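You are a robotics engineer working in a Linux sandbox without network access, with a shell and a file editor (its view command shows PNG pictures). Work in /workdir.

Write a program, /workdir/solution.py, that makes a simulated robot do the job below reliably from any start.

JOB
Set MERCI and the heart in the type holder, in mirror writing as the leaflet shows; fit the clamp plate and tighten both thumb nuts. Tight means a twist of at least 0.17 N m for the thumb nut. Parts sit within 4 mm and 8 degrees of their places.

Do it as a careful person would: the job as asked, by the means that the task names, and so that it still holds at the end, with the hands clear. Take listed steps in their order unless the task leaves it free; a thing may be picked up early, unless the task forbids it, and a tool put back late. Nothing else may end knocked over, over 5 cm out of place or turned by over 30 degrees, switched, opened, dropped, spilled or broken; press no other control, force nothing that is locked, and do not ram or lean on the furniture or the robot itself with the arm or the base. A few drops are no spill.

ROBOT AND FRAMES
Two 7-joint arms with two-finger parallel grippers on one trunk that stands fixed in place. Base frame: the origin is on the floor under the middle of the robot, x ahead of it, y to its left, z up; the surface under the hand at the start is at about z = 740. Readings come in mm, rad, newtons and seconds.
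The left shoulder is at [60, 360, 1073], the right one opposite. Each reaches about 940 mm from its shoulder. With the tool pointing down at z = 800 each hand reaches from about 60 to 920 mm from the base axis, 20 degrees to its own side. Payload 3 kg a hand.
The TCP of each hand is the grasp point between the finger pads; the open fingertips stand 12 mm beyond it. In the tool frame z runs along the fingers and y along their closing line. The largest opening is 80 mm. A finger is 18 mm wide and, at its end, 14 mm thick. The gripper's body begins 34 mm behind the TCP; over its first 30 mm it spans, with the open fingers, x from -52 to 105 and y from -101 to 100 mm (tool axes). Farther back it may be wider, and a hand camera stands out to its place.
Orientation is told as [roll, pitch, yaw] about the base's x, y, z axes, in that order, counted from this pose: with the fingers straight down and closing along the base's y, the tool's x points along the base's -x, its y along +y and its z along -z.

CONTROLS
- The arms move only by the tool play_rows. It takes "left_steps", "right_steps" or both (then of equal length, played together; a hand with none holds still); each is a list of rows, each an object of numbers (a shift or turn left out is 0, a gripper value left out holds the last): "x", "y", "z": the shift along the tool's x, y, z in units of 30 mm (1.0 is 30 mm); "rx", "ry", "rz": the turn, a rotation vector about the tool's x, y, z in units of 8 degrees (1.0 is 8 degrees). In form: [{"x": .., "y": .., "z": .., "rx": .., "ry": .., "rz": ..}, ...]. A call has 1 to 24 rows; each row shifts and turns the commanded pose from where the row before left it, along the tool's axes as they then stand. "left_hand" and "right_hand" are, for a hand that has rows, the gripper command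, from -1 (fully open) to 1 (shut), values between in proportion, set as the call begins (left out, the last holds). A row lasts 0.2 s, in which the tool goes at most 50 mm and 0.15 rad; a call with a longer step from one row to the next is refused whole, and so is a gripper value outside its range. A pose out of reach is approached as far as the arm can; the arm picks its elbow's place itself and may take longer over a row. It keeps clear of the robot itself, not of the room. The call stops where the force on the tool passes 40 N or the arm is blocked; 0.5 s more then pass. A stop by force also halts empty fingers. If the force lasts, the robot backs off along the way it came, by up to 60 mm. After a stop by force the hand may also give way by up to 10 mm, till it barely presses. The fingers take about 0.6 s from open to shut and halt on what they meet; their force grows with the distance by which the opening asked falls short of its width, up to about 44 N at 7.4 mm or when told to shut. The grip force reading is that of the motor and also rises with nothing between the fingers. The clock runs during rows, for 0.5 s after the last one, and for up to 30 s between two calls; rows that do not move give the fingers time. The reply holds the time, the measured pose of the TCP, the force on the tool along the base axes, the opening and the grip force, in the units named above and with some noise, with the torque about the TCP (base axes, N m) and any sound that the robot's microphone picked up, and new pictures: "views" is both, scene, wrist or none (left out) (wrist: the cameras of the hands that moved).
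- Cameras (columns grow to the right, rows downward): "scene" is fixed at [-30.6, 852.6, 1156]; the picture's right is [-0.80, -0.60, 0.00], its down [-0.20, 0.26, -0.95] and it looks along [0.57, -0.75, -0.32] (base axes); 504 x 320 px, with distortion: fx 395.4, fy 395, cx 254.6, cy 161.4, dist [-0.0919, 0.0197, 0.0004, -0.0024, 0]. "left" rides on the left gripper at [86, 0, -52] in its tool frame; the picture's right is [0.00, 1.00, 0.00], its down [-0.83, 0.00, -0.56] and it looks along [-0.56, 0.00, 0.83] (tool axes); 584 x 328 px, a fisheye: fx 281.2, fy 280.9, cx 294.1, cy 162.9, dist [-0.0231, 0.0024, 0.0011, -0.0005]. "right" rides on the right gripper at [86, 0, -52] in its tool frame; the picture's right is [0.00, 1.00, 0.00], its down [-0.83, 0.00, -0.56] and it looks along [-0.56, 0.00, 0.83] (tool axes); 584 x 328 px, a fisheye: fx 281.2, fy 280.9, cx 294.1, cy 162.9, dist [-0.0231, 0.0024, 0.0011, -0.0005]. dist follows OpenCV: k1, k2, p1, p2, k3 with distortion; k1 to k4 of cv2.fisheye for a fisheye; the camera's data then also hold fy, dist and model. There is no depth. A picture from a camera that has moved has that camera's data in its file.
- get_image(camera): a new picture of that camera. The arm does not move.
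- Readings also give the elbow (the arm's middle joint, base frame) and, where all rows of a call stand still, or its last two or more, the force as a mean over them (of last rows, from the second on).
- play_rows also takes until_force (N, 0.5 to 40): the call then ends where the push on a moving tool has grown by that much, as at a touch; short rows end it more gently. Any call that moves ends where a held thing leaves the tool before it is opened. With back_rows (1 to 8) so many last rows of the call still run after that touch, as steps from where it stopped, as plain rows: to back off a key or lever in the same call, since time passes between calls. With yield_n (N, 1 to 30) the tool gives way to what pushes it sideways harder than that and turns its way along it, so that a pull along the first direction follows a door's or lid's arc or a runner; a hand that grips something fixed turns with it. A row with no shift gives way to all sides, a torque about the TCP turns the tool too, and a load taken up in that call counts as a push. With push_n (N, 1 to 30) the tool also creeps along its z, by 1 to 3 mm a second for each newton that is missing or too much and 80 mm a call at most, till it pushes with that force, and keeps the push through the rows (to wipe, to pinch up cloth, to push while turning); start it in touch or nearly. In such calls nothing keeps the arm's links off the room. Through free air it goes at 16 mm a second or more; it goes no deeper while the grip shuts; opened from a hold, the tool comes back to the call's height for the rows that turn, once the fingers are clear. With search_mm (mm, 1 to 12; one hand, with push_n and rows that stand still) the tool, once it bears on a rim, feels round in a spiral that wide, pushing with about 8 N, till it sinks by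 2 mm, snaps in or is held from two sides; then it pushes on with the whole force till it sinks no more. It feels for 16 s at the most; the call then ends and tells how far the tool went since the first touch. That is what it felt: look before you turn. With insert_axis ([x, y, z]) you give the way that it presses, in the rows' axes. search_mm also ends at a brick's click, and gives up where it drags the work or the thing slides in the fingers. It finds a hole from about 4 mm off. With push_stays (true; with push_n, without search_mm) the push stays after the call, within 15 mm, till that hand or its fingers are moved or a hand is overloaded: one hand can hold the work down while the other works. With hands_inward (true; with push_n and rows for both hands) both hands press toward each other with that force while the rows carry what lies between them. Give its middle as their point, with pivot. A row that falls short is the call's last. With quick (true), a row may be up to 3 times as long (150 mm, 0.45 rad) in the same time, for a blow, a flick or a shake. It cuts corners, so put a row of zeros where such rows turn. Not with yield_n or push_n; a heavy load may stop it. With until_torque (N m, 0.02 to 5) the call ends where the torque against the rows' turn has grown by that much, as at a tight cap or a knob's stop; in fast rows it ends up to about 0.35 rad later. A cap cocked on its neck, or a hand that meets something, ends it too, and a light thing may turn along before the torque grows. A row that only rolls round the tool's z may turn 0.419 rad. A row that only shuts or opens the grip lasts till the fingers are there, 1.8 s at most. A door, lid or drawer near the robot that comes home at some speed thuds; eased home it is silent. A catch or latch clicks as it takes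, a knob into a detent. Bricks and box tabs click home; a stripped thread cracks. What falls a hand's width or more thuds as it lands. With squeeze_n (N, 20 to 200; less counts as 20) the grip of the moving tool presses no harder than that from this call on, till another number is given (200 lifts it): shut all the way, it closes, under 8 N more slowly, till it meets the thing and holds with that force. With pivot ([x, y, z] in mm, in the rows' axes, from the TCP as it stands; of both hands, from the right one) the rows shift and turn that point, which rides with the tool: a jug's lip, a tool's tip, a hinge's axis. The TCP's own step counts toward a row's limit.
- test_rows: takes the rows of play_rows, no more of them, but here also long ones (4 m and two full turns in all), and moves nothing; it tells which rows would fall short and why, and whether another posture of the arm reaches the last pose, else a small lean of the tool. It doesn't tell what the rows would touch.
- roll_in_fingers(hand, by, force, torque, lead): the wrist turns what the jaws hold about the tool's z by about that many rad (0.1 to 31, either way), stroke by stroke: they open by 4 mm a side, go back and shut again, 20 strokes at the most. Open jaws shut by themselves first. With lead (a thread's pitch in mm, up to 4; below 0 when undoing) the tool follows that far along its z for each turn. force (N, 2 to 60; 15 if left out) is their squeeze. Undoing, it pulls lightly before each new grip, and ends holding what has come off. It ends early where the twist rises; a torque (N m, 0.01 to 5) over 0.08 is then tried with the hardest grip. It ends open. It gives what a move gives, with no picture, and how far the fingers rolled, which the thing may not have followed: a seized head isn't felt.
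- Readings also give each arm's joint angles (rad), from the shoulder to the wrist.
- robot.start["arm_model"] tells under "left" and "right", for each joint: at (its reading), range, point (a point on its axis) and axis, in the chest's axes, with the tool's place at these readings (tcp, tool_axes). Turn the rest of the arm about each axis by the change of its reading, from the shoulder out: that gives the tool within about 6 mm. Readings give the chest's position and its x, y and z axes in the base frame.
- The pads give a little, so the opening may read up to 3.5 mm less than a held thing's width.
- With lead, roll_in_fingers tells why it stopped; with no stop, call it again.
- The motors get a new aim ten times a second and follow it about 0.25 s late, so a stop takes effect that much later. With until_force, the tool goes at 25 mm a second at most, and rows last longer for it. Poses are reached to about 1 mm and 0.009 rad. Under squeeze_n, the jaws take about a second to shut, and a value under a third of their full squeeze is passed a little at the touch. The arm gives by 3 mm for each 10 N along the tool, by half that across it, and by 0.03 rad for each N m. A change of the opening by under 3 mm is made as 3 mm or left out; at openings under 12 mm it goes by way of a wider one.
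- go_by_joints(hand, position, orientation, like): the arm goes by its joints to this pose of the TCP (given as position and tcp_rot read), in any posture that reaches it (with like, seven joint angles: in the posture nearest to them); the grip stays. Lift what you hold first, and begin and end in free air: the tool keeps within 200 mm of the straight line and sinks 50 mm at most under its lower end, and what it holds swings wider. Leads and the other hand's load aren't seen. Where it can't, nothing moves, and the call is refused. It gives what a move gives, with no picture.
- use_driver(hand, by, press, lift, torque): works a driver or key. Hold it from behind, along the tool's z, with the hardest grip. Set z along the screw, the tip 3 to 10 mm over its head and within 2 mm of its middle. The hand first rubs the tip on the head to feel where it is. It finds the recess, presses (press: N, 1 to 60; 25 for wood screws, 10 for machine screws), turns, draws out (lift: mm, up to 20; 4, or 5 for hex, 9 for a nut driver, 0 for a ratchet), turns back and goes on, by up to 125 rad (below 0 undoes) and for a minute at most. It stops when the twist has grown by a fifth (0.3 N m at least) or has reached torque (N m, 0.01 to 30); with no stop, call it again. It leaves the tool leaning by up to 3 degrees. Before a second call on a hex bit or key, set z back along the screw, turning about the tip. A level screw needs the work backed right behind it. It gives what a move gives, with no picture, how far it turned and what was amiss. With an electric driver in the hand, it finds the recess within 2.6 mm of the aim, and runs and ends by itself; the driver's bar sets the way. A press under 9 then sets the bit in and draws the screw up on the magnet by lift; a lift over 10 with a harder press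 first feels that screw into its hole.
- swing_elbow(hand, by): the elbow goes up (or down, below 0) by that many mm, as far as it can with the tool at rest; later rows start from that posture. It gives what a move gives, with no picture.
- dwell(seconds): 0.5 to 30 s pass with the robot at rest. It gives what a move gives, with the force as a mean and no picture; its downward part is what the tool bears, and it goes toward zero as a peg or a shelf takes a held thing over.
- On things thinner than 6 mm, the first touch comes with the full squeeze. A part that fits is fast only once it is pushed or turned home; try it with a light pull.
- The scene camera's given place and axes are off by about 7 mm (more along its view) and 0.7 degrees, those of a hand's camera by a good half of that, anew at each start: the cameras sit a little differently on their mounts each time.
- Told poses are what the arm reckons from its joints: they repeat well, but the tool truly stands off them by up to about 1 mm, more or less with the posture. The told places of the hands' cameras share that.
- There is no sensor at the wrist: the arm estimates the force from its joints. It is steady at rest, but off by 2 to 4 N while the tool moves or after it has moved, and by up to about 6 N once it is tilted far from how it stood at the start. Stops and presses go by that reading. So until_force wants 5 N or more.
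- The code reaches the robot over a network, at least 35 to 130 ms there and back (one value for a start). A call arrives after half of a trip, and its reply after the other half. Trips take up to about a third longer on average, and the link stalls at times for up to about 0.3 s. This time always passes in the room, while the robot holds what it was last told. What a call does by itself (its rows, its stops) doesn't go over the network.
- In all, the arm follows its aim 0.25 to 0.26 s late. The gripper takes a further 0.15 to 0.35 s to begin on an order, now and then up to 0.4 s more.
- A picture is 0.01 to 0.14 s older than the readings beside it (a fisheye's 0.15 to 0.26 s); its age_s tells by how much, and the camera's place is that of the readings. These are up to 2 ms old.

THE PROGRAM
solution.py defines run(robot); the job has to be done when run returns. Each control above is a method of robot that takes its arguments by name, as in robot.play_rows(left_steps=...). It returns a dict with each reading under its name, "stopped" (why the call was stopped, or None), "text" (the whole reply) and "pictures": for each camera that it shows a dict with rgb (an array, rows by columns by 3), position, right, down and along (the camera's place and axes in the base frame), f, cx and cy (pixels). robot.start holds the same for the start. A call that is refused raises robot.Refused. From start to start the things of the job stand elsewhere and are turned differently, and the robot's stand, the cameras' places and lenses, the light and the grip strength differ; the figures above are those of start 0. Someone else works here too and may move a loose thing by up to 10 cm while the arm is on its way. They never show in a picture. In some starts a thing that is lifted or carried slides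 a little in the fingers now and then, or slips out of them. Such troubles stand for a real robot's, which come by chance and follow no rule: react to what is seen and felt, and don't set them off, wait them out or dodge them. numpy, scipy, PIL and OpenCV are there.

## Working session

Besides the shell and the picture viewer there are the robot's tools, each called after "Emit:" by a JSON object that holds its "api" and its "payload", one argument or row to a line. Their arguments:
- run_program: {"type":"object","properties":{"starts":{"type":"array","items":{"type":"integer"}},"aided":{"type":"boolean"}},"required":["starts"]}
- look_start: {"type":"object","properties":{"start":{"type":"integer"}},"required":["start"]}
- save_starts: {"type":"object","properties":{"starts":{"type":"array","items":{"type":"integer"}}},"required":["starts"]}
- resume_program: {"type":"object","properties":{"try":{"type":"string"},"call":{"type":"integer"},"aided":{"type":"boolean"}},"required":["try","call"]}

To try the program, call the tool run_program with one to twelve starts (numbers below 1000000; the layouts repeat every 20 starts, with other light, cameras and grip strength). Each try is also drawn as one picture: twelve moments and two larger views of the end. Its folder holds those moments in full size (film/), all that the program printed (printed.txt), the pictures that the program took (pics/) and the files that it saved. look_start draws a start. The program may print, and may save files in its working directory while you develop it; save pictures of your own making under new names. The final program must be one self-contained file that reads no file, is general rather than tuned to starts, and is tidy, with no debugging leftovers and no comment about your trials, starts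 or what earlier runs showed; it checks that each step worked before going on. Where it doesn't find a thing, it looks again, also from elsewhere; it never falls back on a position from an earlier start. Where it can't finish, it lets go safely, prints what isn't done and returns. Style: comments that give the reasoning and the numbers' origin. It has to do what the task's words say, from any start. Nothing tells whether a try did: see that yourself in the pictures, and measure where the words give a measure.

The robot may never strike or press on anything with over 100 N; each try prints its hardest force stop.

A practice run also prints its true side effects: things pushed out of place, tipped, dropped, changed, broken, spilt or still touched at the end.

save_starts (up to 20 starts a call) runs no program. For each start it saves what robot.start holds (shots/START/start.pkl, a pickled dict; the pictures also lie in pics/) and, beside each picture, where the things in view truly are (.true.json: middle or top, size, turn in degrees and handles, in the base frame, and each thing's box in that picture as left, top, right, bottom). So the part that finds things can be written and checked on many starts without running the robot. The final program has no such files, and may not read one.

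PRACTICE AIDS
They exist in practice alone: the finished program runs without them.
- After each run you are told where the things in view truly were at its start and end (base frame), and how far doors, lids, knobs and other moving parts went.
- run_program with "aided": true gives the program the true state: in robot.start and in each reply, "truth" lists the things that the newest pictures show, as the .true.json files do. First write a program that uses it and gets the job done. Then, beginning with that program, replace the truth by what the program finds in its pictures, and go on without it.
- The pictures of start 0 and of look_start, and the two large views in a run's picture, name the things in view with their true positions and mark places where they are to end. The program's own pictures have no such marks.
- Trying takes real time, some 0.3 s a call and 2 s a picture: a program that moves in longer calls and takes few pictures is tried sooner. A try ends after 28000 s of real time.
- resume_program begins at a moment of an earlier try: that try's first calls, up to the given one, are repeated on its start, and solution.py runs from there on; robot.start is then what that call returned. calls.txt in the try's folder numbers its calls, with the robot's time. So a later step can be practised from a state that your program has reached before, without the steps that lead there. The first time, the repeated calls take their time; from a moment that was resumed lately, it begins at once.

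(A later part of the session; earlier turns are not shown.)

View /workdir/pics/m1.png

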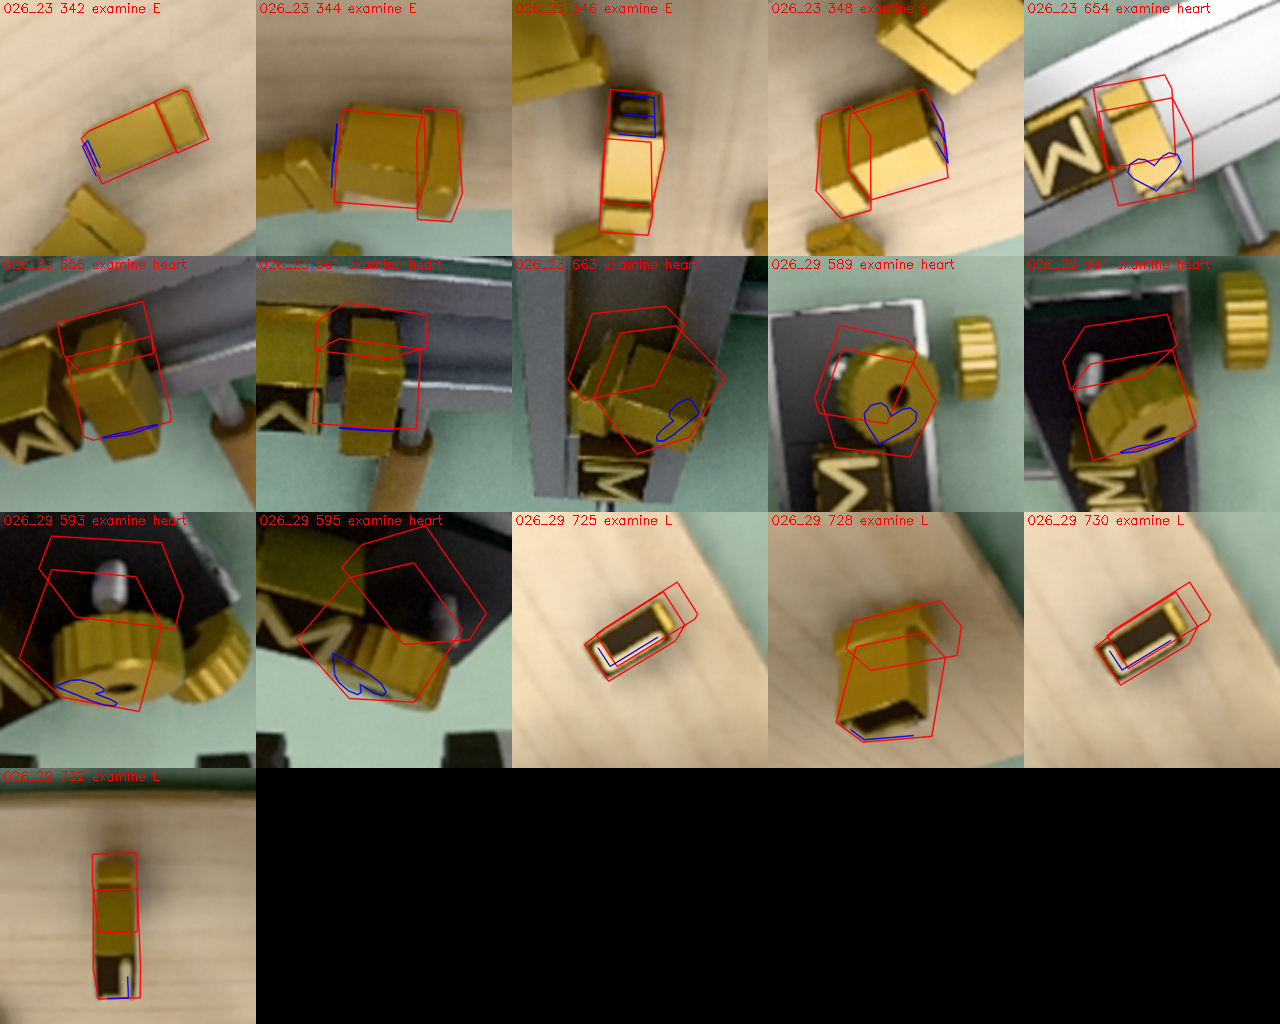

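```bash
cd /workdir && wc -l src/*.py && cat src/10_geometry.py src/20_camera.py src/25_fit.py
```

```text
   118 src/10_geometry.py
   140 src/20_camera.py
   171 src/25_fit.py
    67 src/30_things.py
   270 src/35_parts.py
   316 src/40_arm.py
   155 src/50_bench.py
   159 src/60_grips.py
   568 src/70_job.py
    62 src/collect.py
    79 src/debug.py
    38 src/ex1.py
    48 src/ex2.py
    13 src/ex3.py
    26 src/ex4.py
    31 src/ex_common.py
     6 src/tmp_view.py
  2267 total
import copy
import itertools
from functools import cache, cached_property, partial

import cv2
import numpy as np
from scipy.spatial.transform import Rotation

# Lengths are in mm and angles in degrees, unless a name or a comment says otherwise.
TABLE = 740.0
UP = np.array([0.0, 0.0, 1.0])


class Trouble(Exception):
    """A step did not work out; the caller may look again and retry."""


# ----------------------------------------------------------------------------- frames and boxes

def frame(position=(0, 0, 0), yaw=0.0, pitch=0.0, roll=0.0):
    """4 x 4 pose: turned about x, then y, then z, then shifted."""
    pose = np.eye(4)
    pose[:3, :3] = Rotation.from_euler("xyz", [roll, pitch, yaw], degrees=True).as_matrix()
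    pose[:3, 3] = position
    return pose


def nudge(step):
    """The small motion given by a shift and a rotation vector (rad)."""
    pose = np.eye(4)
    pose[:3, :3] = cv2.Rodrigues(np.array(step[3:6], float))[0]
    pose[:3, 3] = step[:3]
    return pose


def inverse(pose):
    back = np.eye(4)
    back[:3, :3] = pose[:3, :3].T
    back[:3, 3] = -pose[:3, 3] @ pose[:3, :3]
    return back


def apply(pose, points):
    return np.asarray(points, float) @ pose[:3, :3].T + pose[:3, 3]


def unit(v):
    return v / (np.linalg.norm(v, axis=-1, keepdims=True) + 1e-12)


def wrap(angle, period=360.0):
    return (angle + period / 2) % period - period / 2


def yaw_of(pose):
    return np.degrees(np.arctan2(pose[1, 0], pose[0, 0]))


def tilt_of(pose):
    return np.degrees(np.arccos(np.clip(pose[2, 2], -1, 1)))


def turn_between(a, b):
    return np.degrees(np.arccos(np.clip((np.sum(a[:3, :3] * b[:3, :3]) - 1) / 2, -1, 1)))


def apart(a, b):
    """Distance over the table between two poses."""
    return np.hypot(*(a[:2, 3] - b[:2, 3]))


FINGERS_DOWN = np.diag([-1.0, 1.0, -1.0, 1.0])


def tool_frame(way):
    """Pose of a waypoint (x, y, z, yaw, pitch, roll). A positive pitch lifts the camera's side."""
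    return frame(way[:3], *way[3:]) @ FINGERS_DOWN


def waypoint(pose, near_yaw=0.0):
    """The reverse of tool_frame. The yaw counts on past half a turn, as the wrist joint does."""
    roll, pitch, yaw = Rotation.from_matrix((pose @ FINGERS_DOWN)[:3, :3]).as_euler("xyz", degrees=True)
    return np.r_[pose[:3, 3], near_yaw + wrap(yaw - near_yaw), pitch, roll]


class Box:
    """A box given by its extents along the axes of a pose."""

    def __init__(self, x, y, z, pose=None):
        self.low, self.high = np.array([x, y, z], float).T
        self.pose = np.eye(4) if pose is None else pose
        self.half = (self.high - self.low) / 2
        self.centre = apply(self.pose, (self.high + self.low) / 2)

    def at(self, pose, grown=0.0):
        return Box(*np.c_[self.low - grown, self.high + grown], pose @ self.pose)

    def corners(self):
        return apply(self.pose, list(itertools.product(*np.c_[self.low, self.high])))

    def surface(self, spacing):
        ticks = [np.linspace(a, b, int(np.ceil((b - a) / spacing)) + 1) for a, b in zip(self.low, self.high)]
        points = np.stack(np.meshgrid(*ticks), -1).reshape(-1, 3)
        return apply(self.pose, points[((points == self.low) | (points == self.high)).any(1)])

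    def distance(self, points):
        """Signed distance of points from the box, negative inside."""
        out = np.abs((points - self.centre) @ self.pose[:3, :3]) - self.half
        return np.linalg.norm(np.maximum(out, 0), axis=-1) + np.minimum(out.max(-1), 0)

    def hides(self, eye, points):
        """Whether the box stands between the eye and each point."""
        start = (eye - self.centre) @ self.pose[:3, :3]
        along = (points - eye) @ self.pose[:3, :3] + 1e-9
        a, b = (-self.half - start) / along, (self.half - start) / along
        enter, leave = np.minimum(a, b).max(-1), np.maximum(a, b).min(-1)
        return (enter < leave) & (leave > 0) & (enter < 1)


# ----------------------------------------------------------------------------- cameras and pictures

def ramp(values, low, high):
    """0 at low, 1 at high and straight in between."""
    return np.clip((values - low) / (high - low), 0, 1)


def sample(image, pixels):
    """Bilinear look-up for an array of pixel positions."""
    flat = pixels.reshape(-1, pixels.shape[-2], 2).astype(np.float32)
    values = cv2.remap(image, flat, None, cv2.INTER_LINEAR, borderMode=cv2.BORDER_REPLICATE)
    return values.reshape(pixels.shape[:-1] + image.shape[2:])


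class Eye:
    """A hand's fisheye camera. Its told mount is several mm off and is corrected by calibrate()."""

    def __init__(self, tool, picture):
        camera = np.eye(4)
        axes = np.array([picture[name] for name in ("right", "down", "along")]).T
        camera[:3, :3] = Rotation.from_matrix(axes).as_matrix()
        camera[:3, 3] = picture["position"]
        self.told = inverse(tool) @ camera
        self.mount = self.told.copy()
        self.focal = np.array([picture["f"], picture["fy"]])
        self.centre = np.array([picture["cx"], picture["cy"]])
        self.dist = list(picture["dist"])
        self.size = np.array(picture["rgb"].shape[1::-1])

    def stretch(self, angle):
        k, square = self.dist, angle * angle
        return 1 + square * (k[0] + square * (k[1] + square * (k[2] + square * k[3])))

    def pixels(self, points):
        """Where points given in the camera's axes show."""
        off_axis = np.hypot(points[..., 0], points[..., 1]) + 1e-9
        angle = np.arctan2(off_axis, points[..., 2])
        return points[..., :2] * (angle * self.stretch(angle) / off_axis)[..., None] * self.focal + self.centre

    def rays(self, pixels):
        flat = (pixels - self.centre) / self.focal
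        angle = radius = np.linalg.norm(flat, axis=-1, keepdims=True) + 1e-9
        for _ in range(4):
            angle = radius / self.stretch(angle)
        return np.concatenate([flat * np.sin(angle) / radius, np.cos(angle)], -1)

    def shows(self, pixels):
        # The corners of the picture are black beyond about 295 px from its centre.
        inside = ((pixels > 2) & (pixels < self.size - 3)).all(-1)
        return inside & (np.linalg.norm(pixels - self.centre, axis=-1) < 285)


class View:
    """One picture with the pose that it was taken from.

    Exposure and colour cast differ between cameras, so colours are told relative to the green table,
    which fills a third or more of every picture: red and blue are the logs of those channels over green,
    light is the log of the brightness. In these terms steel and paper are at red 0.2, blue 0.05 to 0.12,
    the pale boards at 0.3, -0.1, brass at 0.2 to 0.5, below -0.6, and the handle at 0.5, -0.9.
    """

    def __init__(self, eye, tool, gap, picture):
        self.eye, self.tool, self.gap, self.rgb = eye, tool, gap, picture["rgb"]
        self.in_front = [box.at(tool, 1.0) for box in finger_boxes(gap)]
        logs = np.log(cv2.GaussianBlur(self.rgb.astype(np.float32), (0, 0), 0.7) + 10)
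        light, red, blue = logs[..., 1], logs[..., 0] - logs[..., 1], logs[..., 2] - logs[..., 1]
        green = (red < -0.08) & (blue > -0.45) & (blue < 0.1) & (light > np.log(60))
        if green.mean() < 0.02:
            green = light > 0
        self.light, self.red, self.blue = (c - np.median(c[green]) for c in (light, red, blue))
        self.level = float(np.median(self.rgb[..., 1][green])) + 1

    @property
    def camera(self):
        return self.tool @ self.eye.mount

    @property
    def origin(self):
        return self.camera[:3, 3]

    def project(self, points):
        return self.eye.pixels(apply(inverse(self.camera), points))

    def on_level(self, pixels, z):
        """Where the rays through pixels meet a level plane."""
        rays = self.eye.rays(np.asarray(pixels, float)) @ self.camera[:3, :3].T
        return self.origin + rays * (z - self.origin[2]) / np.minimum(rays[..., 2:], -0.01)

    def sees(self, points, others=()):
        """Which points lie in the picture, hidden neither by the hand nor by other boxes."""
        seen = self.eye.shows(self.project(points))
        for box in self.in_front + list(others):
            seen &= ~box.hides(self.origin, points)
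        return seen

    @cached_property
    def tones(self):
        """Brightness and two colour differences. They are linear in the picture, so blur moves no edge."""
        mix = np.array([[0.3, 0.6, 0.1], [2, -2, 0], [0, -1, 1]], np.float32)
        return cv2.GaussianBlur(self.rgb.astype(np.float32), (0, 0), 0.6) @ mix.T / self.level

    # How much each pixel looks like a material, from 0 to 1.

    @cached_property
    def dark(self):
        return ramp(self.light, -0.7, -1.1)

    @cached_property
    def table(self):
        return ramp(self.red, 0.12, 0.05) * ramp(self.blue, -0.5, -0.3) * ramp(self.light, -1.5, -1.2)

    @cached_property
    def yellow(self):
        """Brass, and the cream of the letters at blue -0.3."""
        return ramp(self.blue, -0.17, -0.27) * (1 - self.table)

    @cached_property
    def part(self):
        return np.maximum(self.yellow, self.dark * (1 - self.table))

    @cached_property
    def wood(self):
        return ramp(self.red, 0.2, 0.26) * ramp(self.blue, 0.02, -0.03) * (1 - self.part)

    @property
    def other(self):
        return (1 - self.table) * (1 - self.wood)

    @property
    def grey(self):
        return ramp(self.red, 0.06, 0.12) * ramp(self.blue, -0.08, -0.01)

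    @property
    def paper(self):
        return self.grey * ramp(self.blue, 0.24, 0.17) * ramp(self.light, -0.9, -0.6)

    @property
    def brown(self):
        return ramp(self.blue, -0.3, -0.5) * ramp(self.red, 0.3, 0.4)

# ----------------------------------------------------------------------------- fitting shapes to pictures

def rectangle(half_x, half_y, z):
    """Corners, anticlockwise from above."""
    return [(-half_x, -half_y, z), (half_x, -half_y, z), (half_x, half_y, z), (-half_x, half_y, z), (-half_x, -half_y, z)]


def circle(radius, z, x=0.0):
    angles = np.linspace(0, 2 * np.pi, 17)
    return np.c_[x + radius * np.cos(angles), radius * np.sin(angles), np.full(17, z)]


class Shape:
    """A rigid thing: the boxes that it fills and the lines on it that show as edges.

    With dark, the thing is black and lies to the left of each line as the camera sees it. Its outline is
    that of the hulls: convex bodies given by their corners, the boxes unless told otherwise.
    """

    def __init__(self, boxes, lines=(), spacing=3.0, dark=False, hulls=None):
        self.boxes, self.dark = boxes, dark
        self.hulls = np.array(hulls or [box.corners() for box in boxes])
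        points, tangents = [], []
        for line in lines:
            line = np.array(line, float)
            for a, b in zip(line, line[1:]):
                count = max(1, round(np.linalg.norm(b - a) / spacing))
                points += [a + (b - a) * (i + 0.5) / count for i in range(count)]
                tangents += [unit(b - a)] * count
        self.points, self.tangents = np.array(points), np.array(tangents)

    @cached_property
    def middle(self):
        return (self.hulls.min((0, 1)) + self.hulls.max((0, 1))) / 2

    def at(self, pose, grown=0.0):
        return [box.at(pose, grown) for box in self.boxes]

    def moved(self, pose):
        """Its boxes and edges in another frame."""
        other = copy.copy(self)
        other.boxes, other.points, other.tangents = self.at(pose), apply(pose, self.points), self.tangents @ pose[:3, :3].T
        return other


class Edges:
    """The edges found in one view near those of a shape, and how they would move with it and with the camera."""

    def __init__(self, shape, pose, view, reach, hiding=(), on_hand=False):
        world = apply(pose, shape.points)
        seen = view.eye.shows(view.project(world)) if on_hand else view.sees(world, hiding)
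        if shape.dark:
            # Between two black faces no edge shows, so the thing must not lie behind the edge either.
            for box in shape.at(pose, -0.2):
                seen &= ~box.hides(view.origin, 2 * world - view.origin)
        self.count = int(seen.sum())
        to_camera = inverse(view.camera) @ pose
        local, turn = shape.points[seen], to_camera[:3, :3]
        points = apply(to_camera, local)
        pixels = view.eye.pixels(points)
        slopes = (view.eye.pixels(points[:, None] + 0.01 * np.eye(3)) - pixels[:, None]) / 0.01
        along = unit(np.einsum("nk,nkd->nd", shape.tangents[seen] @ turn.T, slopes))
        right = np.c_[-along[:, 1], along[:, 0]]
        pull = np.einsum("nkd,nd->nk", slopes, right)
        self.by_pose = np.c_[pull @ turn, np.cross(local, pull @ turn)]
        self.by_mount = -np.c_[pull, np.cross(points, pull)]
        self.offsets, self.weights = np.zeros(self.count), np.zeros(self.count)
        if self.count:
            self.search(view, pixels, along, right, reach, shape.dark)

    def search(self, view, pixels, along, right, reach, dark):
        steps = np.arange(-reach - 1.5, reach + 1.6, 0.5)
        across = pixels[:, None] + steps[:, None] * right[:, None]
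        tones = np.mean([sample(view.tones, across + side * along[:, None]) for side in (-1, 0, 1)], 0)
        change = tones[:, 4:] - tones[:, :-4]
        strength = np.maximum(change[..., 0], 0) if dark else np.linalg.norm(change, axis=-1)
        before, middle, after = strength[:, :-2], strength[:, 1:-1], strength[:, 2:]
        steps = steps[3:-3]
        crests = middle * (middle > before) * (middle >= after)
        # Of two edges the nearer one wins, unless the other is far stronger.
        rows, best = np.arange(self.count), np.argmax(np.sqrt(crests) * (1 - 0.5 * (steps / reach) ** 2), 1)
        before, middle, after = before[rows, best], middle[rows, best], after[rows, best]
        self.offsets = steps[best] + 0.25 * np.clip((after - before) / (2 * middle - before - after + 1e-9), -1, 1)
        self.weights = ramp(crests[rows, best], 0.03, 0.15)

    def robust(self, scale):
        return self.weights / (1 + (self.offsets / scale) ** 2) ** 2


def solve(terms, deviation, leeway):
    """One Gauss-Newton step for (rows, edges, scale) terms, drawn to a prior of the given leeway."""
    normal, side = np.diag(1 / leeway ** 2), -deviation / leeway ** 2
    for rows, edges, scale in terms:
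        # Neighbouring edge points err together, so each counts as if it were a whole pixel off.
        weighted = rows.T * edges.robust(scale)
        normal, side = normal + weighted @ rows, side + weighted @ edges.offsets
    return np.linalg.solve(normal, side)


def step_between(a, b):
    step = inverse(a) @ b
    return np.r_[step[:3, 3], Rotation.from_matrix(step[:3, :3]).as_rotvec()]


# How far a pose may move along and about its own axes (mm, rad).
ON_LEVEL = np.array([20, 20, 1e-3, 1e-5, 1e-5, 0.3])
ANYHOW = np.array([10, 10, 10, 0.3, 0.3, 0.3])


def agreement(found):
    """The share of a shape's edge points at which an edge shows."""
    agreeing = sum(np.sum((edges.weights > 0.3) & (np.abs(edges.offsets) < 1.3)) for edges in found)
    return agreeing / max(20, sum(edges.count for edges in found))


def align(shapes, pose, views, leeway, reaches=(4, 3, 2, 2), others=()):
    """Move some shapes together till their edges lie on those in the views. Also tells what share of them does."""
    first = pose
    for reach in reaches:
        for _ in range(2):
            hiding = list(others) + [box for shape in shapes for box in shape.at(pose, -0.2)]
            found = [Edges(shape, pose, view, reach, hiding) for shape in shapes for view in views]
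            pose = pose @ nudge(solve([(e.by_pose, e, 0.6 * reach) for e in found], step_between(first, pose), leeway))
    return pose, agreement(found)


CELL = 3.0


def grid(x, y, z):
    """Points CELL apart over a rectangle; rows run along x."""
    return np.stack(np.broadcast_arrays(np.arange(*x, CELL)[None], np.arange(*y, CELL)[:, None], float(z)), -1)


def chart(views, points, material):
    """A map of where the views show a material, from 1 (all do) to -1 (none does). Steep views count most."""
    total, weights = 0, 1e-4
    for view in views:
        weight = view.sees(points) * unit(view.origin - points)[..., 2] ** 4
        total, weights = total + weight * (2 * sample(getattr(view, material), view.project(points)) - 1), weights + weight
    return (total / weights).astype(np.float32)


def peaks(score, least, spacing):
    """Indices of the local maxima of a map that reach a least value, the highest first."""
    tops = (score == cv2.dilate(score, np.ones((2 * int(spacing / CELL) + 1,) * 2))) & (score > least)
    return sorted(zip(*np.nonzero(tops)), key=lambda index: -score[index])


def match(views, points, pattern, yaws):
    """Places (score, pose) where a flat pattern fits, the best first.

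    The pattern lists, for each material, rectangles (x0, x1, y0, y1) that should show it and ones that
    should not. A score of 1 means that all do so.
    """
    charts = {material: chart(views, points, material) for material in pattern}
    radius = max(np.hypot(max(-r[0], r[1]), max(-r[2], r[3])) for both in pattern.values() for rs in both for r in rs)
    radius -= radius % CELL
    around = grid((-radius, radius + 1), (-radius, radius + 1), 0)
    best, best_yaw = np.full(points.shape[:2], -1.0), np.zeros(points.shape[:2])
    for yaw in yaws:
        x, y, _ = np.moveaxis(apply(frame(yaw=-yaw), around), -1, 0)
        score = 0
        for material, both in pattern.items():
            masks = [np.any([(x >= r[0]) & (x < r[1]) & (y >= r[2]) & (y < r[3]) for r in rs], 0) for rs in both]
            kernel = (masks[0] / masks[0].sum() - masks[1] / masks[1].sum()) / (2 * len(pattern))
            score = score + cv2.filter2D(charts[material], -1, kernel.astype(np.float32), borderType=cv2.BORDER_CONSTANT)
        best_yaw[score > best] = yaw
        best = np.maximum(best, score)
    return [(best[at], frame((*points[at][:2], TABLE), best_yaw[at])) for at in peaks(best, 0.25, 60)]
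```

```bash
cd /workdir && cat src/30_things.py src/35_parts.py
```

```text
# ----------------------------------------------------------------------------- the things

# All sizes were measured in close pictures and by touch. Every frame has its origin in the thing's underside.

# The holder: x runs along the slot, y toward the handle.
SLOT_LENGTH, SLOT_FLOOR, RIM, STUD_X, STUD_TIP = 96.0, 12.0, 19.5, 68.5, 35.0
HEAD = Box((-86, 86), (-23.75, 23.75), (0, RIM))        # its steel body as a whole
HANDLE = [Box((-4, 4), (23, 55), (6, 14)), Box((-10, 10), (50, 126), (0, 20))]
HOLDER = Shape([Box((-86, 86), (-23.75, 23.75), (0, SLOT_FLOOR)), *HANDLE]
               + [Box((-86, 86), y, (0, RIM)) for y in ((-23.75, -12.9), (12.9, 23.75))]
               + [Box(x, (-23.75, 23.75), (0, RIM)) for x in ((-86, -48.1), (48.1, 86))]
               + [Box((x - 3, x + 3), (-3, 3), (RIM, STUD_TIP)) for x in (-STUD_X, STUD_X)],
               [rectangle(86, 23.75, RIM), rectangle(48.1, 12.9, RIM)], 3.0)
ROW = Box((-50, 50), (-14, 14), (SLOT_FLOOR, 41))       # round the slot and the stamps in it
HOLDER_PATTERN = {
    "other": ([(-86, 86, -23, 23)], [(-86, 86, 27, 42), (-86, 86, -42, -27), (-110, -89, -30, 30), (89, 110, -30, 30)]),
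    "brown": ([(-7, 7, 58, 120)], [(-26, -14, 58, 120), (14, 26, 58, 120)])}

PLATE_THICKNESS, RIB_TOP = 5.0, 14.0
PLATE = Shape([Box(x, y, (0, PLATE_THICKNESS))
               for x, y in (((-84, 84), (10, 20)), ((-84, 84), (-20, -10)), ((-84, -48.5), (-20, 20)), ((48.5, 84), (-20, 20)))],
              [line for z in (0, PLATE_THICKNESS) for line in (rectangle(84, 20, z), rectangle(48.5, 10, z)[::-1])], dark=True)
RIBS = Box((-60, 60), (-32, 32), (-RIB_TOP, -1))     # round the two that carry it on its rest
# The plate is black, but grey where it mirrors a lamp.
PLATE_PATTERN = dict.fromkeys(("dark", "grey"), (
    [(-84, 84, 10, 20), (-84, 84, -20, -10), (-84, -49, -10, 10), (49, 84, -10, 10)],
    [(-44, 44, -6, 6), (-84, 84, 25, 33), (-84, 84, -33, -25), (-100, -88, -20, 20), (88, 100, -20, 20)]))

# A leaflet is an A3 sheet that leans back on a stand; its frame lies in the middle of its lower edge.
SHEET = frame(roll=63.2)
LEAFLET = Shape([Box((-210, 210), (0, 297), (-130, 0), SHEET)],
                [apply(SHEET, [(-210, 200, 0), (-210, 0, 0), (210, 0, 0), (210, 200, 0)])], 8.0)
LEAFLET_PATTERN = {"paper": ([(-210, 210, 3, 24)], [(-210, 210, -20, -3), (-240, -214, 0, 24), (214, 240, 0, 24)])}


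def pads(gap):
    """The edges of the black finger pads that the hand's own camera sees, in tool axes."""
    lines = []
    for side in (1, -1):
        for line in ([(8.8, 9.4, -3.5), (8.8, 9.3, 9)], [(8.8, 8, 9.9), (8.8, 2.5, 9.8)], [(-9.2, 2.5, -4.9), (-9.2, 8, -4.9)]):
            lines.append([(x, side * (gap / 2 + y), z) for x, y, z in line][::side])
    return Shape([], lines, 1.0, dark=True)


def calibrate(eye, views):
    """Correct a camera's mount by the finger pads in its views, and tell what share of their edges fits.

    This ties the camera to the true fingers, which is what counts for gripping and fitting. It takes two
    different openings to tell the pads' distance from how much blur widens them.
    """
    best, best_mount = 0.0, eye.told
    # The told mount is off by up to 9 mm, which is 25 px at the pads: so the fit may need another beginning.
    for shift in sorted(itertools.product((-10, -5, 0, 5, 10), repeat=3), key=np.linalg.norm):
        eye.mount = eye.told @ frame(shift)
        for reach in (14, 10, 7, 5, 4, 3, 2, 2):
            # The turn, up to 0.6 degrees, is freed once the pads are near; they don't show that about the closing line.
            leeway = np.r_[5, 5, 5, 1e-5, [0.004 if reach < 6 else 1e-5] * 2, 0.5]
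            found = [Edges(pads(view.gap), view.tool, view, reach, on_hand=True) for view in views]
            terms = [(np.c_[e.by_mount, np.ones(e.count)], e, 0.6 * reach) for e in found]
            eye.mount = eye.mount @ nudge(solve(terms, np.r_[step_between(eye.told, eye.mount), 0], leeway))
        if agreement(found) > best:
            best, best_mount = agreement(found), eye.mount
        if best > 0.95:
            break
    eye.mount = best_mount
    return best

# ----------------------------------------------------------------------------- stamps and nuts

# A stamp's x runs across its letter and y up the letter. It stands on a foot 24 mm deep; its body is 18 mm deep.
WIDTHS = {"M": 19.0, "E": 12.0, "R": 14.0, "C": 15.5, "I": 11.0, "heart": 21.0, "A": 18.0, "L": 10.0}
FOOT, FACE, LETTER_TOP = 8.0, 27.5, 29.0
NUT_RADIUS, NUT_HEIGHT = 12.0, 11.0

# The middle lines of the strokes, 2.5 mm wide, as they show on the faces: mirrored.
STROKES = {
    "M": [[(-7.2, -6.4), (-7.2, 6.4), (0, -2.4), (7.2, 6.4), (7.2, -6.4)]],
    "E": [[(-4, 6.4), (4, 6.4), (4, -6.4), (-4, -6.4)], [(4, 0), (-2.6, 0)]],
    "R": [[(4.7, -6.4), (4.7, 6.4), (-1.5, 6.4), (-3.7, 5.2), (-4.5, 2.8), (-3.7, 0.6), (-1.5, -0.5), (4.7, -0.5)],
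          [(-0.5, -0.5), (-4.7, -6.4)]],
    "C": [[(6 * np.cos(a) - 0.4, 6.4 * np.sin(a)) for a in np.radians(range(-140, 141, 20))]],
    "I": [[(0, -6.4), (0, 6.4)], [(-2.7, 6.4), (2.7, 6.4)], [(-2.7, -6.4), (2.7, -6.4)]],
    "heart": [[(side * x, y) for x, y in ((0, -5.6), (5.8, 0.3), (7, 2.7), (6.2, 5.3), (4, 6.4), (2.2, 5.7), (0, 3.2))]
              for side in (1, -1)],
    "A": [[(-6.7, -6.4), (0, 6.4), (6.7, -6.4)], [(-4, -2), (4, -2)]],
    "L": [[(2.2, 6.4), (2.2, -6.4), (-2.8, -6.4)]],
}


def stamp_shape(half):
    foot, ledge, waist, face = (rectangle(half, *size) for size in ((12, 0), (12, FOOT), (9, FOOT), (9, FACE)))
    return Shape([Box((-half, half), (-12, 12), (0, FOOT)), Box((-half, half), (-9, 9), (FOOT, FACE))],
                 [foot, ledge, face, *zip(foot[1:], ledge[1:]), *zip(waist[1:], face[1:])], 1.5)


SHAPES = {kind: stamp_shape(width / 2) for kind, width in WIDTHS.items()}
SHAPES["nut"] = Shape([Box((-11.5, 11.5), (-4.8, 4.8), (0, NUT_HEIGHT), frame(yaw=yaw)) for yaw in (0, 45, 90, 135)],
                      [circle(NUT_RADIUS, 0), circle(NUT_RADIUS, NUT_HEIGHT), circle(3, NUT_HEIGHT)], 1.2,
                      hulls=[np.vstack([circle(NUT_RADIUS, 0), circle(NUT_RADIUS, NUT_HEIGHT)])])
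SHAPES["plate"] = PLATE


def marking(kind):
    """Points on a thing's top and how bright each should be: a cream letter on black, or a nut's dark hole."""
    scale, half = 10, 12
    canvas = np.zeros((2 * half * scale,) * 2, np.uint8)
    x, y = np.indices(canvas.shape)[::-1] / scale - half
    if kind == "nut":
        canvas[np.hypot(x, y) > 3] = 255
        inside, z = np.hypot(x, y) < 7, NUT_HEIGHT
    else:
        lines = [np.int32(np.round(scale * (np.array(line) + half))) for line in STROKES[kind]]
        cv2.polylines(canvas, lines, False, 255, int(2.5 * scale))
        if kind == "heart":
            cv2.fillPoly(canvas, lines, 255)
        inside, z = (np.abs(x) < WIDTHS[kind] / 2 - 0.4) & (np.abs(y) < 8.6), LETTER_TOP - 0.6
    chosen = inside & (np.indices(canvas.shape) % 6 == 0).all(0)
    return np.c_[x[chosen], y[chosen], np.full(chosen.sum(), z)], cv2.GaussianBlur(canvas, (0, 0), 0.5 * scale)[chosen] / 255


MARKINGS = {kind: marking(kind) for kind in [*WIDTHS, "nut"]}


class Steel(Box):
    """A neighbour that can't be taken for a stamp, except where it mirrors something as black as a stamp's face."""

    def __init__(self, box, pose):
        super().__init__(*np.c_[box.low, box.high], pose)


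class Patch:
    """The piece of a view round a place, to compare stamps and nuts with. Known neighbours count neither way."""

    def __init__(self, view, place, neighbours):
        self.view, self.origin, self.to_camera = view, view.origin, inverse(view.camera)
        self.scale = view.eye.focal[0] / np.linalg.norm(place - view.origin)
        half = int(34 * self.scale)
        self.corner = np.round(view.project(place)) - half
        self.pixels = self.corner + np.indices((2 * half + 1,) * 2).T
        behind = apply(view.camera, 1000 * view.eye.rays(self.pixels))
        self.shown = sample(view.part, self.pixels)
        self.face = np.dstack([sample(view.tones, self.pixels)[..., 0], view.sees(behind)]).astype(np.float32)
        # Brass that glares is bleached, so what is overexposed tells nothing either.
        glare = (sample(view.rgb[..., 0], self.pixels) > 248) & (self.shown < 0.9)
        self.seen = view.sees(behind) & ~glare
        black = self.shown > sample(view.yellow, self.pixels) + 0.2
        for box in neighbours:
            self.seen &= ~(box.hides(view.origin, behind) & (black if isinstance(box, Steel) else True))
        self.gain = ((2 * self.shown - 1) * self.seen).astype(np.float32)

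    def project(self, pose, points):
        return self.view.eye.pixels(apply(self.to_camera @ pose, points)) - self.corner

    def middle(self, place):
        """The middle of the blot nearest to a place."""
        pixel = self.view.project(place)
        for _ in range(6):
            weights = self.shown * self.seen * (np.linalg.norm(self.pixels - pixel, axis=-1) < 19 * self.scale) + 1e-6
            pixel = np.tensordot(weights, self.pixels, 2) / weights.sum()
        return pixel

    def outline(self, kind, pose):
        mask = np.zeros(self.gain.shape, np.uint8)
        shape = SHAPES[kind]
        # Blur widens a blot by about 3 %.
        for corners in self.project(pose, shape.middle + 1.03 * (shape.hulls - shape.middle)):
            cv2.fillConvexPoly(mask, cv2.convexHull(np.int32(16 * corners)), 1, cv2.LINE_4, 4)
        return mask

    def covered(self, kind, pose):
        """What an outline covers of the blot, less what it covers of the background; a part shows about 500 mm2."""
        return float(np.vdot(self.gain, self.outline(kind, pose))) / self.scale ** 2 / 500

    def likeness(self, kind, pose):
        """Shared over joint area of an outline and of the blot in and just round it."""
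        inside = self.outline(kind, pose)
        near = cv2.dilate(inside, np.ones((int(8 * self.scale) | 1,) * 2))
        return np.sum(self.shown * self.seen * inside) / (np.sum(np.maximum(self.shown, inside) * self.seen * near) + 1)

    def marked(self, kind, pose):
        """Correlation of a thing's marking with what shows there, and how squarely the camera sees that."""
        facing = ramp(unit(self.origin - apply(pose, (0, 0, FACE / 2))) @ pose[:3, 2], 0.5, 0.7)
        points, bright = MARKINGS[kind]
        shown, weights = sample(self.face, self.project(pose, points)).T
        if not facing or weights.mean() < 0.5:
            return 0.0, 0.0
        a, b = (values - values @ weights / weights.sum() for values in (shown, bright))
        return (a * b) @ weights / np.sqrt((a * a) @ weights * ((b * b) @ weights) + 1e-9), facing


def marking_match(kind, pose, patches, enough=1.0):
    """The mean over the views; it is marked down unless they see the top squarely enough, taken together."""
    values, weights = np.array([patch.marked(kind, pose) for patch in patches]).T
    return values @ weights / max(enough, weights.sum())


def coverage(kind, pose, patches):
    return sum(patch.covered(kind, pose) for patch in patches) / len(patches)


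def merit(kind, pose, patches):
    """Outline and marking together. The square keeps chance matches of a marking, up to 0.4, from counting much."""
    marked = marking_match(kind, pose, patches)
    return coverage(kind, pose, patches) + 0.5 * marked * abs(marked)


# Which shifts and turns are free, along and about x, y and z.
ALL, SLIDING, LEVEL = (1, 1, 1, 1, 1, 1), (1, 1, 0, 0, 0, 1), (1, 1, 1, 0, 0, 1)


def climb(score, kind, pose, patches, sizes, free=ALL, axes=np.eye(4)):
    """Shift and turn a thing along the free ones of some axes, in steps of the given sizes, while its score grows."""
    best = score(kind, pose, patches)
    own = np.kron(np.eye(2), axes[:3, :3].T @ pose[:3, :3])
    # It turns about its middle or about its top; the latter keeps a marking that fits in place.
    middle = SHAPES[kind].middle
    for size in sizes:
        moves = [frame(pivot) @ nudge(sign * step) @ frame(-pivot)
                 for step in np.diag([size] * 3 + [size / 14] * 3)[np.array(free, bool)] @ own for sign in (1, -1)
                 for pivot in ([middle, 2 * middle] if step[3:].any() else [middle])]
        for _ in range(8):
            before = best
            for move in moves:
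                value = score(kind, pose @ move, patches)
                if value > best:
                    best, pose = value, pose @ move
            if best - before < 1e-3:
                break
    return best, kind, pose


def rested(kind, pose):
    """The nearest pose, with the same middle, in which a thing can rest on level ground."""
    # On its front or back a stamp is tilted by 8 degrees, since its foot stands out.
    sides = circle(1, 0) if kind == "nut" else [(1, 0, 0), (-1, 0, 0), (0, 0.99, -0.14), (0, -0.99, -0.14)]
    up = max(np.vstack([UP, -UP, sides]) @ pose[:3, :3].T, key=lambda way: way[2])
    middle = apply(pose, SHAPES[kind].middle)
    turn = unit(np.cross(up, UP)) * np.arccos(min(1, up[2] / np.linalg.norm(up)))
    return frame(middle) @ nudge(np.r_[0, 0, 0, turn]) @ frame(-middle) @ pose


def resting(kind, turn):
    """A turned thing, shifted so that it touches the origin's level with its middle over the origin."""
    part = Part(kind, turn)
    return frame((*-part.centre[:2], -part.bottom)) @ turn


class Part:
    """A loose thing with its pose and the close views that it was found in."""

    def __init__(self, kind, pose, views=()):
        self.kind, self.pose, self.views = kind, pose, list(views)
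        self.shape = SHAPES[kind]
        self.likeness = self.marked = 0.0

    @property
    def centre(self):
        return apply(self.pose, self.shape.middle)

    @property
    def bottom(self):
        return apply(self.pose, self.shape.hulls)[..., 2].min()

    @property
    def named(self):
        """Whether its kind is certain. The outline of a stamp that hides its face tells only about how wide it is."""
        return self.kind not in WIDTHS or self.marked > 0.65

    @property
    def hidden(self):
        """Whether it is a stamp that has to be stood up before its letter can be read."""
        return not self.named and tilt_of(self.pose) > 30

    def boxes(self, grown=0.0):
        return self.shape.at(self.pose, grown)

    def refit(self, views, neighbours, free=SLIDING, axes=np.eye(4)):
        """Correct the pose along the free axes, and tell whether the views show the thing there."""
        if self.kind == "plate":
            self.pose, self.likeness = align([PLATE], self.pose, views, np.where(free, ANYHOW, 1e-5), (14, 9, 5, 3, 2), neighbours)
            return self.likeness > 0.6
        patches = [Patch(view, self.centre, neighbours) for view in views]
        _, _, self.pose = climb(merit, self.kind, self.pose, patches, (1.6, 0.8, 0.4, 0.2), free, axes)
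        self.likeness = min(patch.likeness(self.kind, self.pose) for patch in patches)
        self.marked = marking_match(self.kind, self.pose, patches)
        return self.likeness + 0.3 * max(0, self.marked) > 0.8

    def settle(self, levels, neighbours):
        """Put a thing that is nearly on one of the levels exactly on it; two views tell height only to 2 mm."""
        lift = min(np.array(levels) - self.bottom, key=abs)
        self.pose = frame((0, 0, lift if abs(lift) < 3.1 else 0)) @ self.pose
        return self.refit(self.views, neighbours) and self.bottom > TABLE - 1


def meeting_point(patches, place):
    """The point nearest to the rays through the blot's middle in all views."""
    normal, side = 0.01 * np.eye(3), 0.01 * place
    for patch in patches:
        ray = patch.view.camera[:3, :3] @ patch.view.eye.rays(patch.middle(place))
        across = np.eye(3) - np.outer(ray, ray)
        normal, side = normal + across, side + across @ patch.origin
    x, y, z = np.linalg.solve(normal, side)
    return np.array([x, y, np.clip(z, TABLE + 5, TABLE + 55)])


def best_of(entries, count):
    return sorted(entries, key=lambda entry: -entry[0])[:count]


def recognise(views, place, neighbours):
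    """The stamp or nut near a place that best explains two or more close views.

    A narrow, a middling and a wide stamp are tried on their foot, side, front and face, and a nut flat and
    on its rim, each at every turn. Into the outlines that fit best go all letters, both ways round.
    """
    patches = [Patch(view, place, neighbours) for view in views]
    centre = meeting_point(patches, place)

    def turned(kinds, rest, yaws):
        poses = [(kind, frame(centre, yaw) @ rest @ frame(-SHAPES[kind].middle)) for kind in kinds for yaw in yaws]
        return best_of([(coverage(kind, pose, patches), kind, pose) for kind, pose in poses], 1)[0][1:]

    outlines = [climb(coverage, *turned(("I", "C", "heart"), rest, range(first, first + 90, 15)), patches, (1.6, 0.8))
                for rest, period in ((frame(), 180), (frame(pitch=90), 360), (frame(roll=98), 360), (frame(roll=180), 180))
                for first in range(0, period, 90)]
    fits = [climb(merit, *turned(["nut"], rest, range(0, 180, 15)), patches, (1.6, 0.8)) for rest in (frame(), frame(roll=90))]
    for _, _, pose in best_of(outlines, 3):
        fits += [climb(merit, kind, pose @ frame(yaw=yaw), patches, (1.0,), LEVEL, pose)
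                 for kind in WIDTHS for yaw in (0, 180)]
    fits = [climb(merit, *fit[1:], patches, (1.6, 0.8, 0.4)) for fit in best_of(fits, 5)]
    # Most things rest flat; one is taken to lean on something only where that fits clearly better.
    resting = [climb(merit, kind, rested(kind, pose), patches, (1.6, 0.8, 0.4), LEVEL) for _, kind, pose in fits]
    _, kind, pose = best_of(resting + [(value - 0.06, kind, pose) for value, kind, pose in fits], 1)[0]
    if kind == "nut" and pose[2, 2] < 0:
        pose = pose @ frame((0, 0, NUT_HEIGHT), roll=180)
    return Part(kind, pose, views)
```

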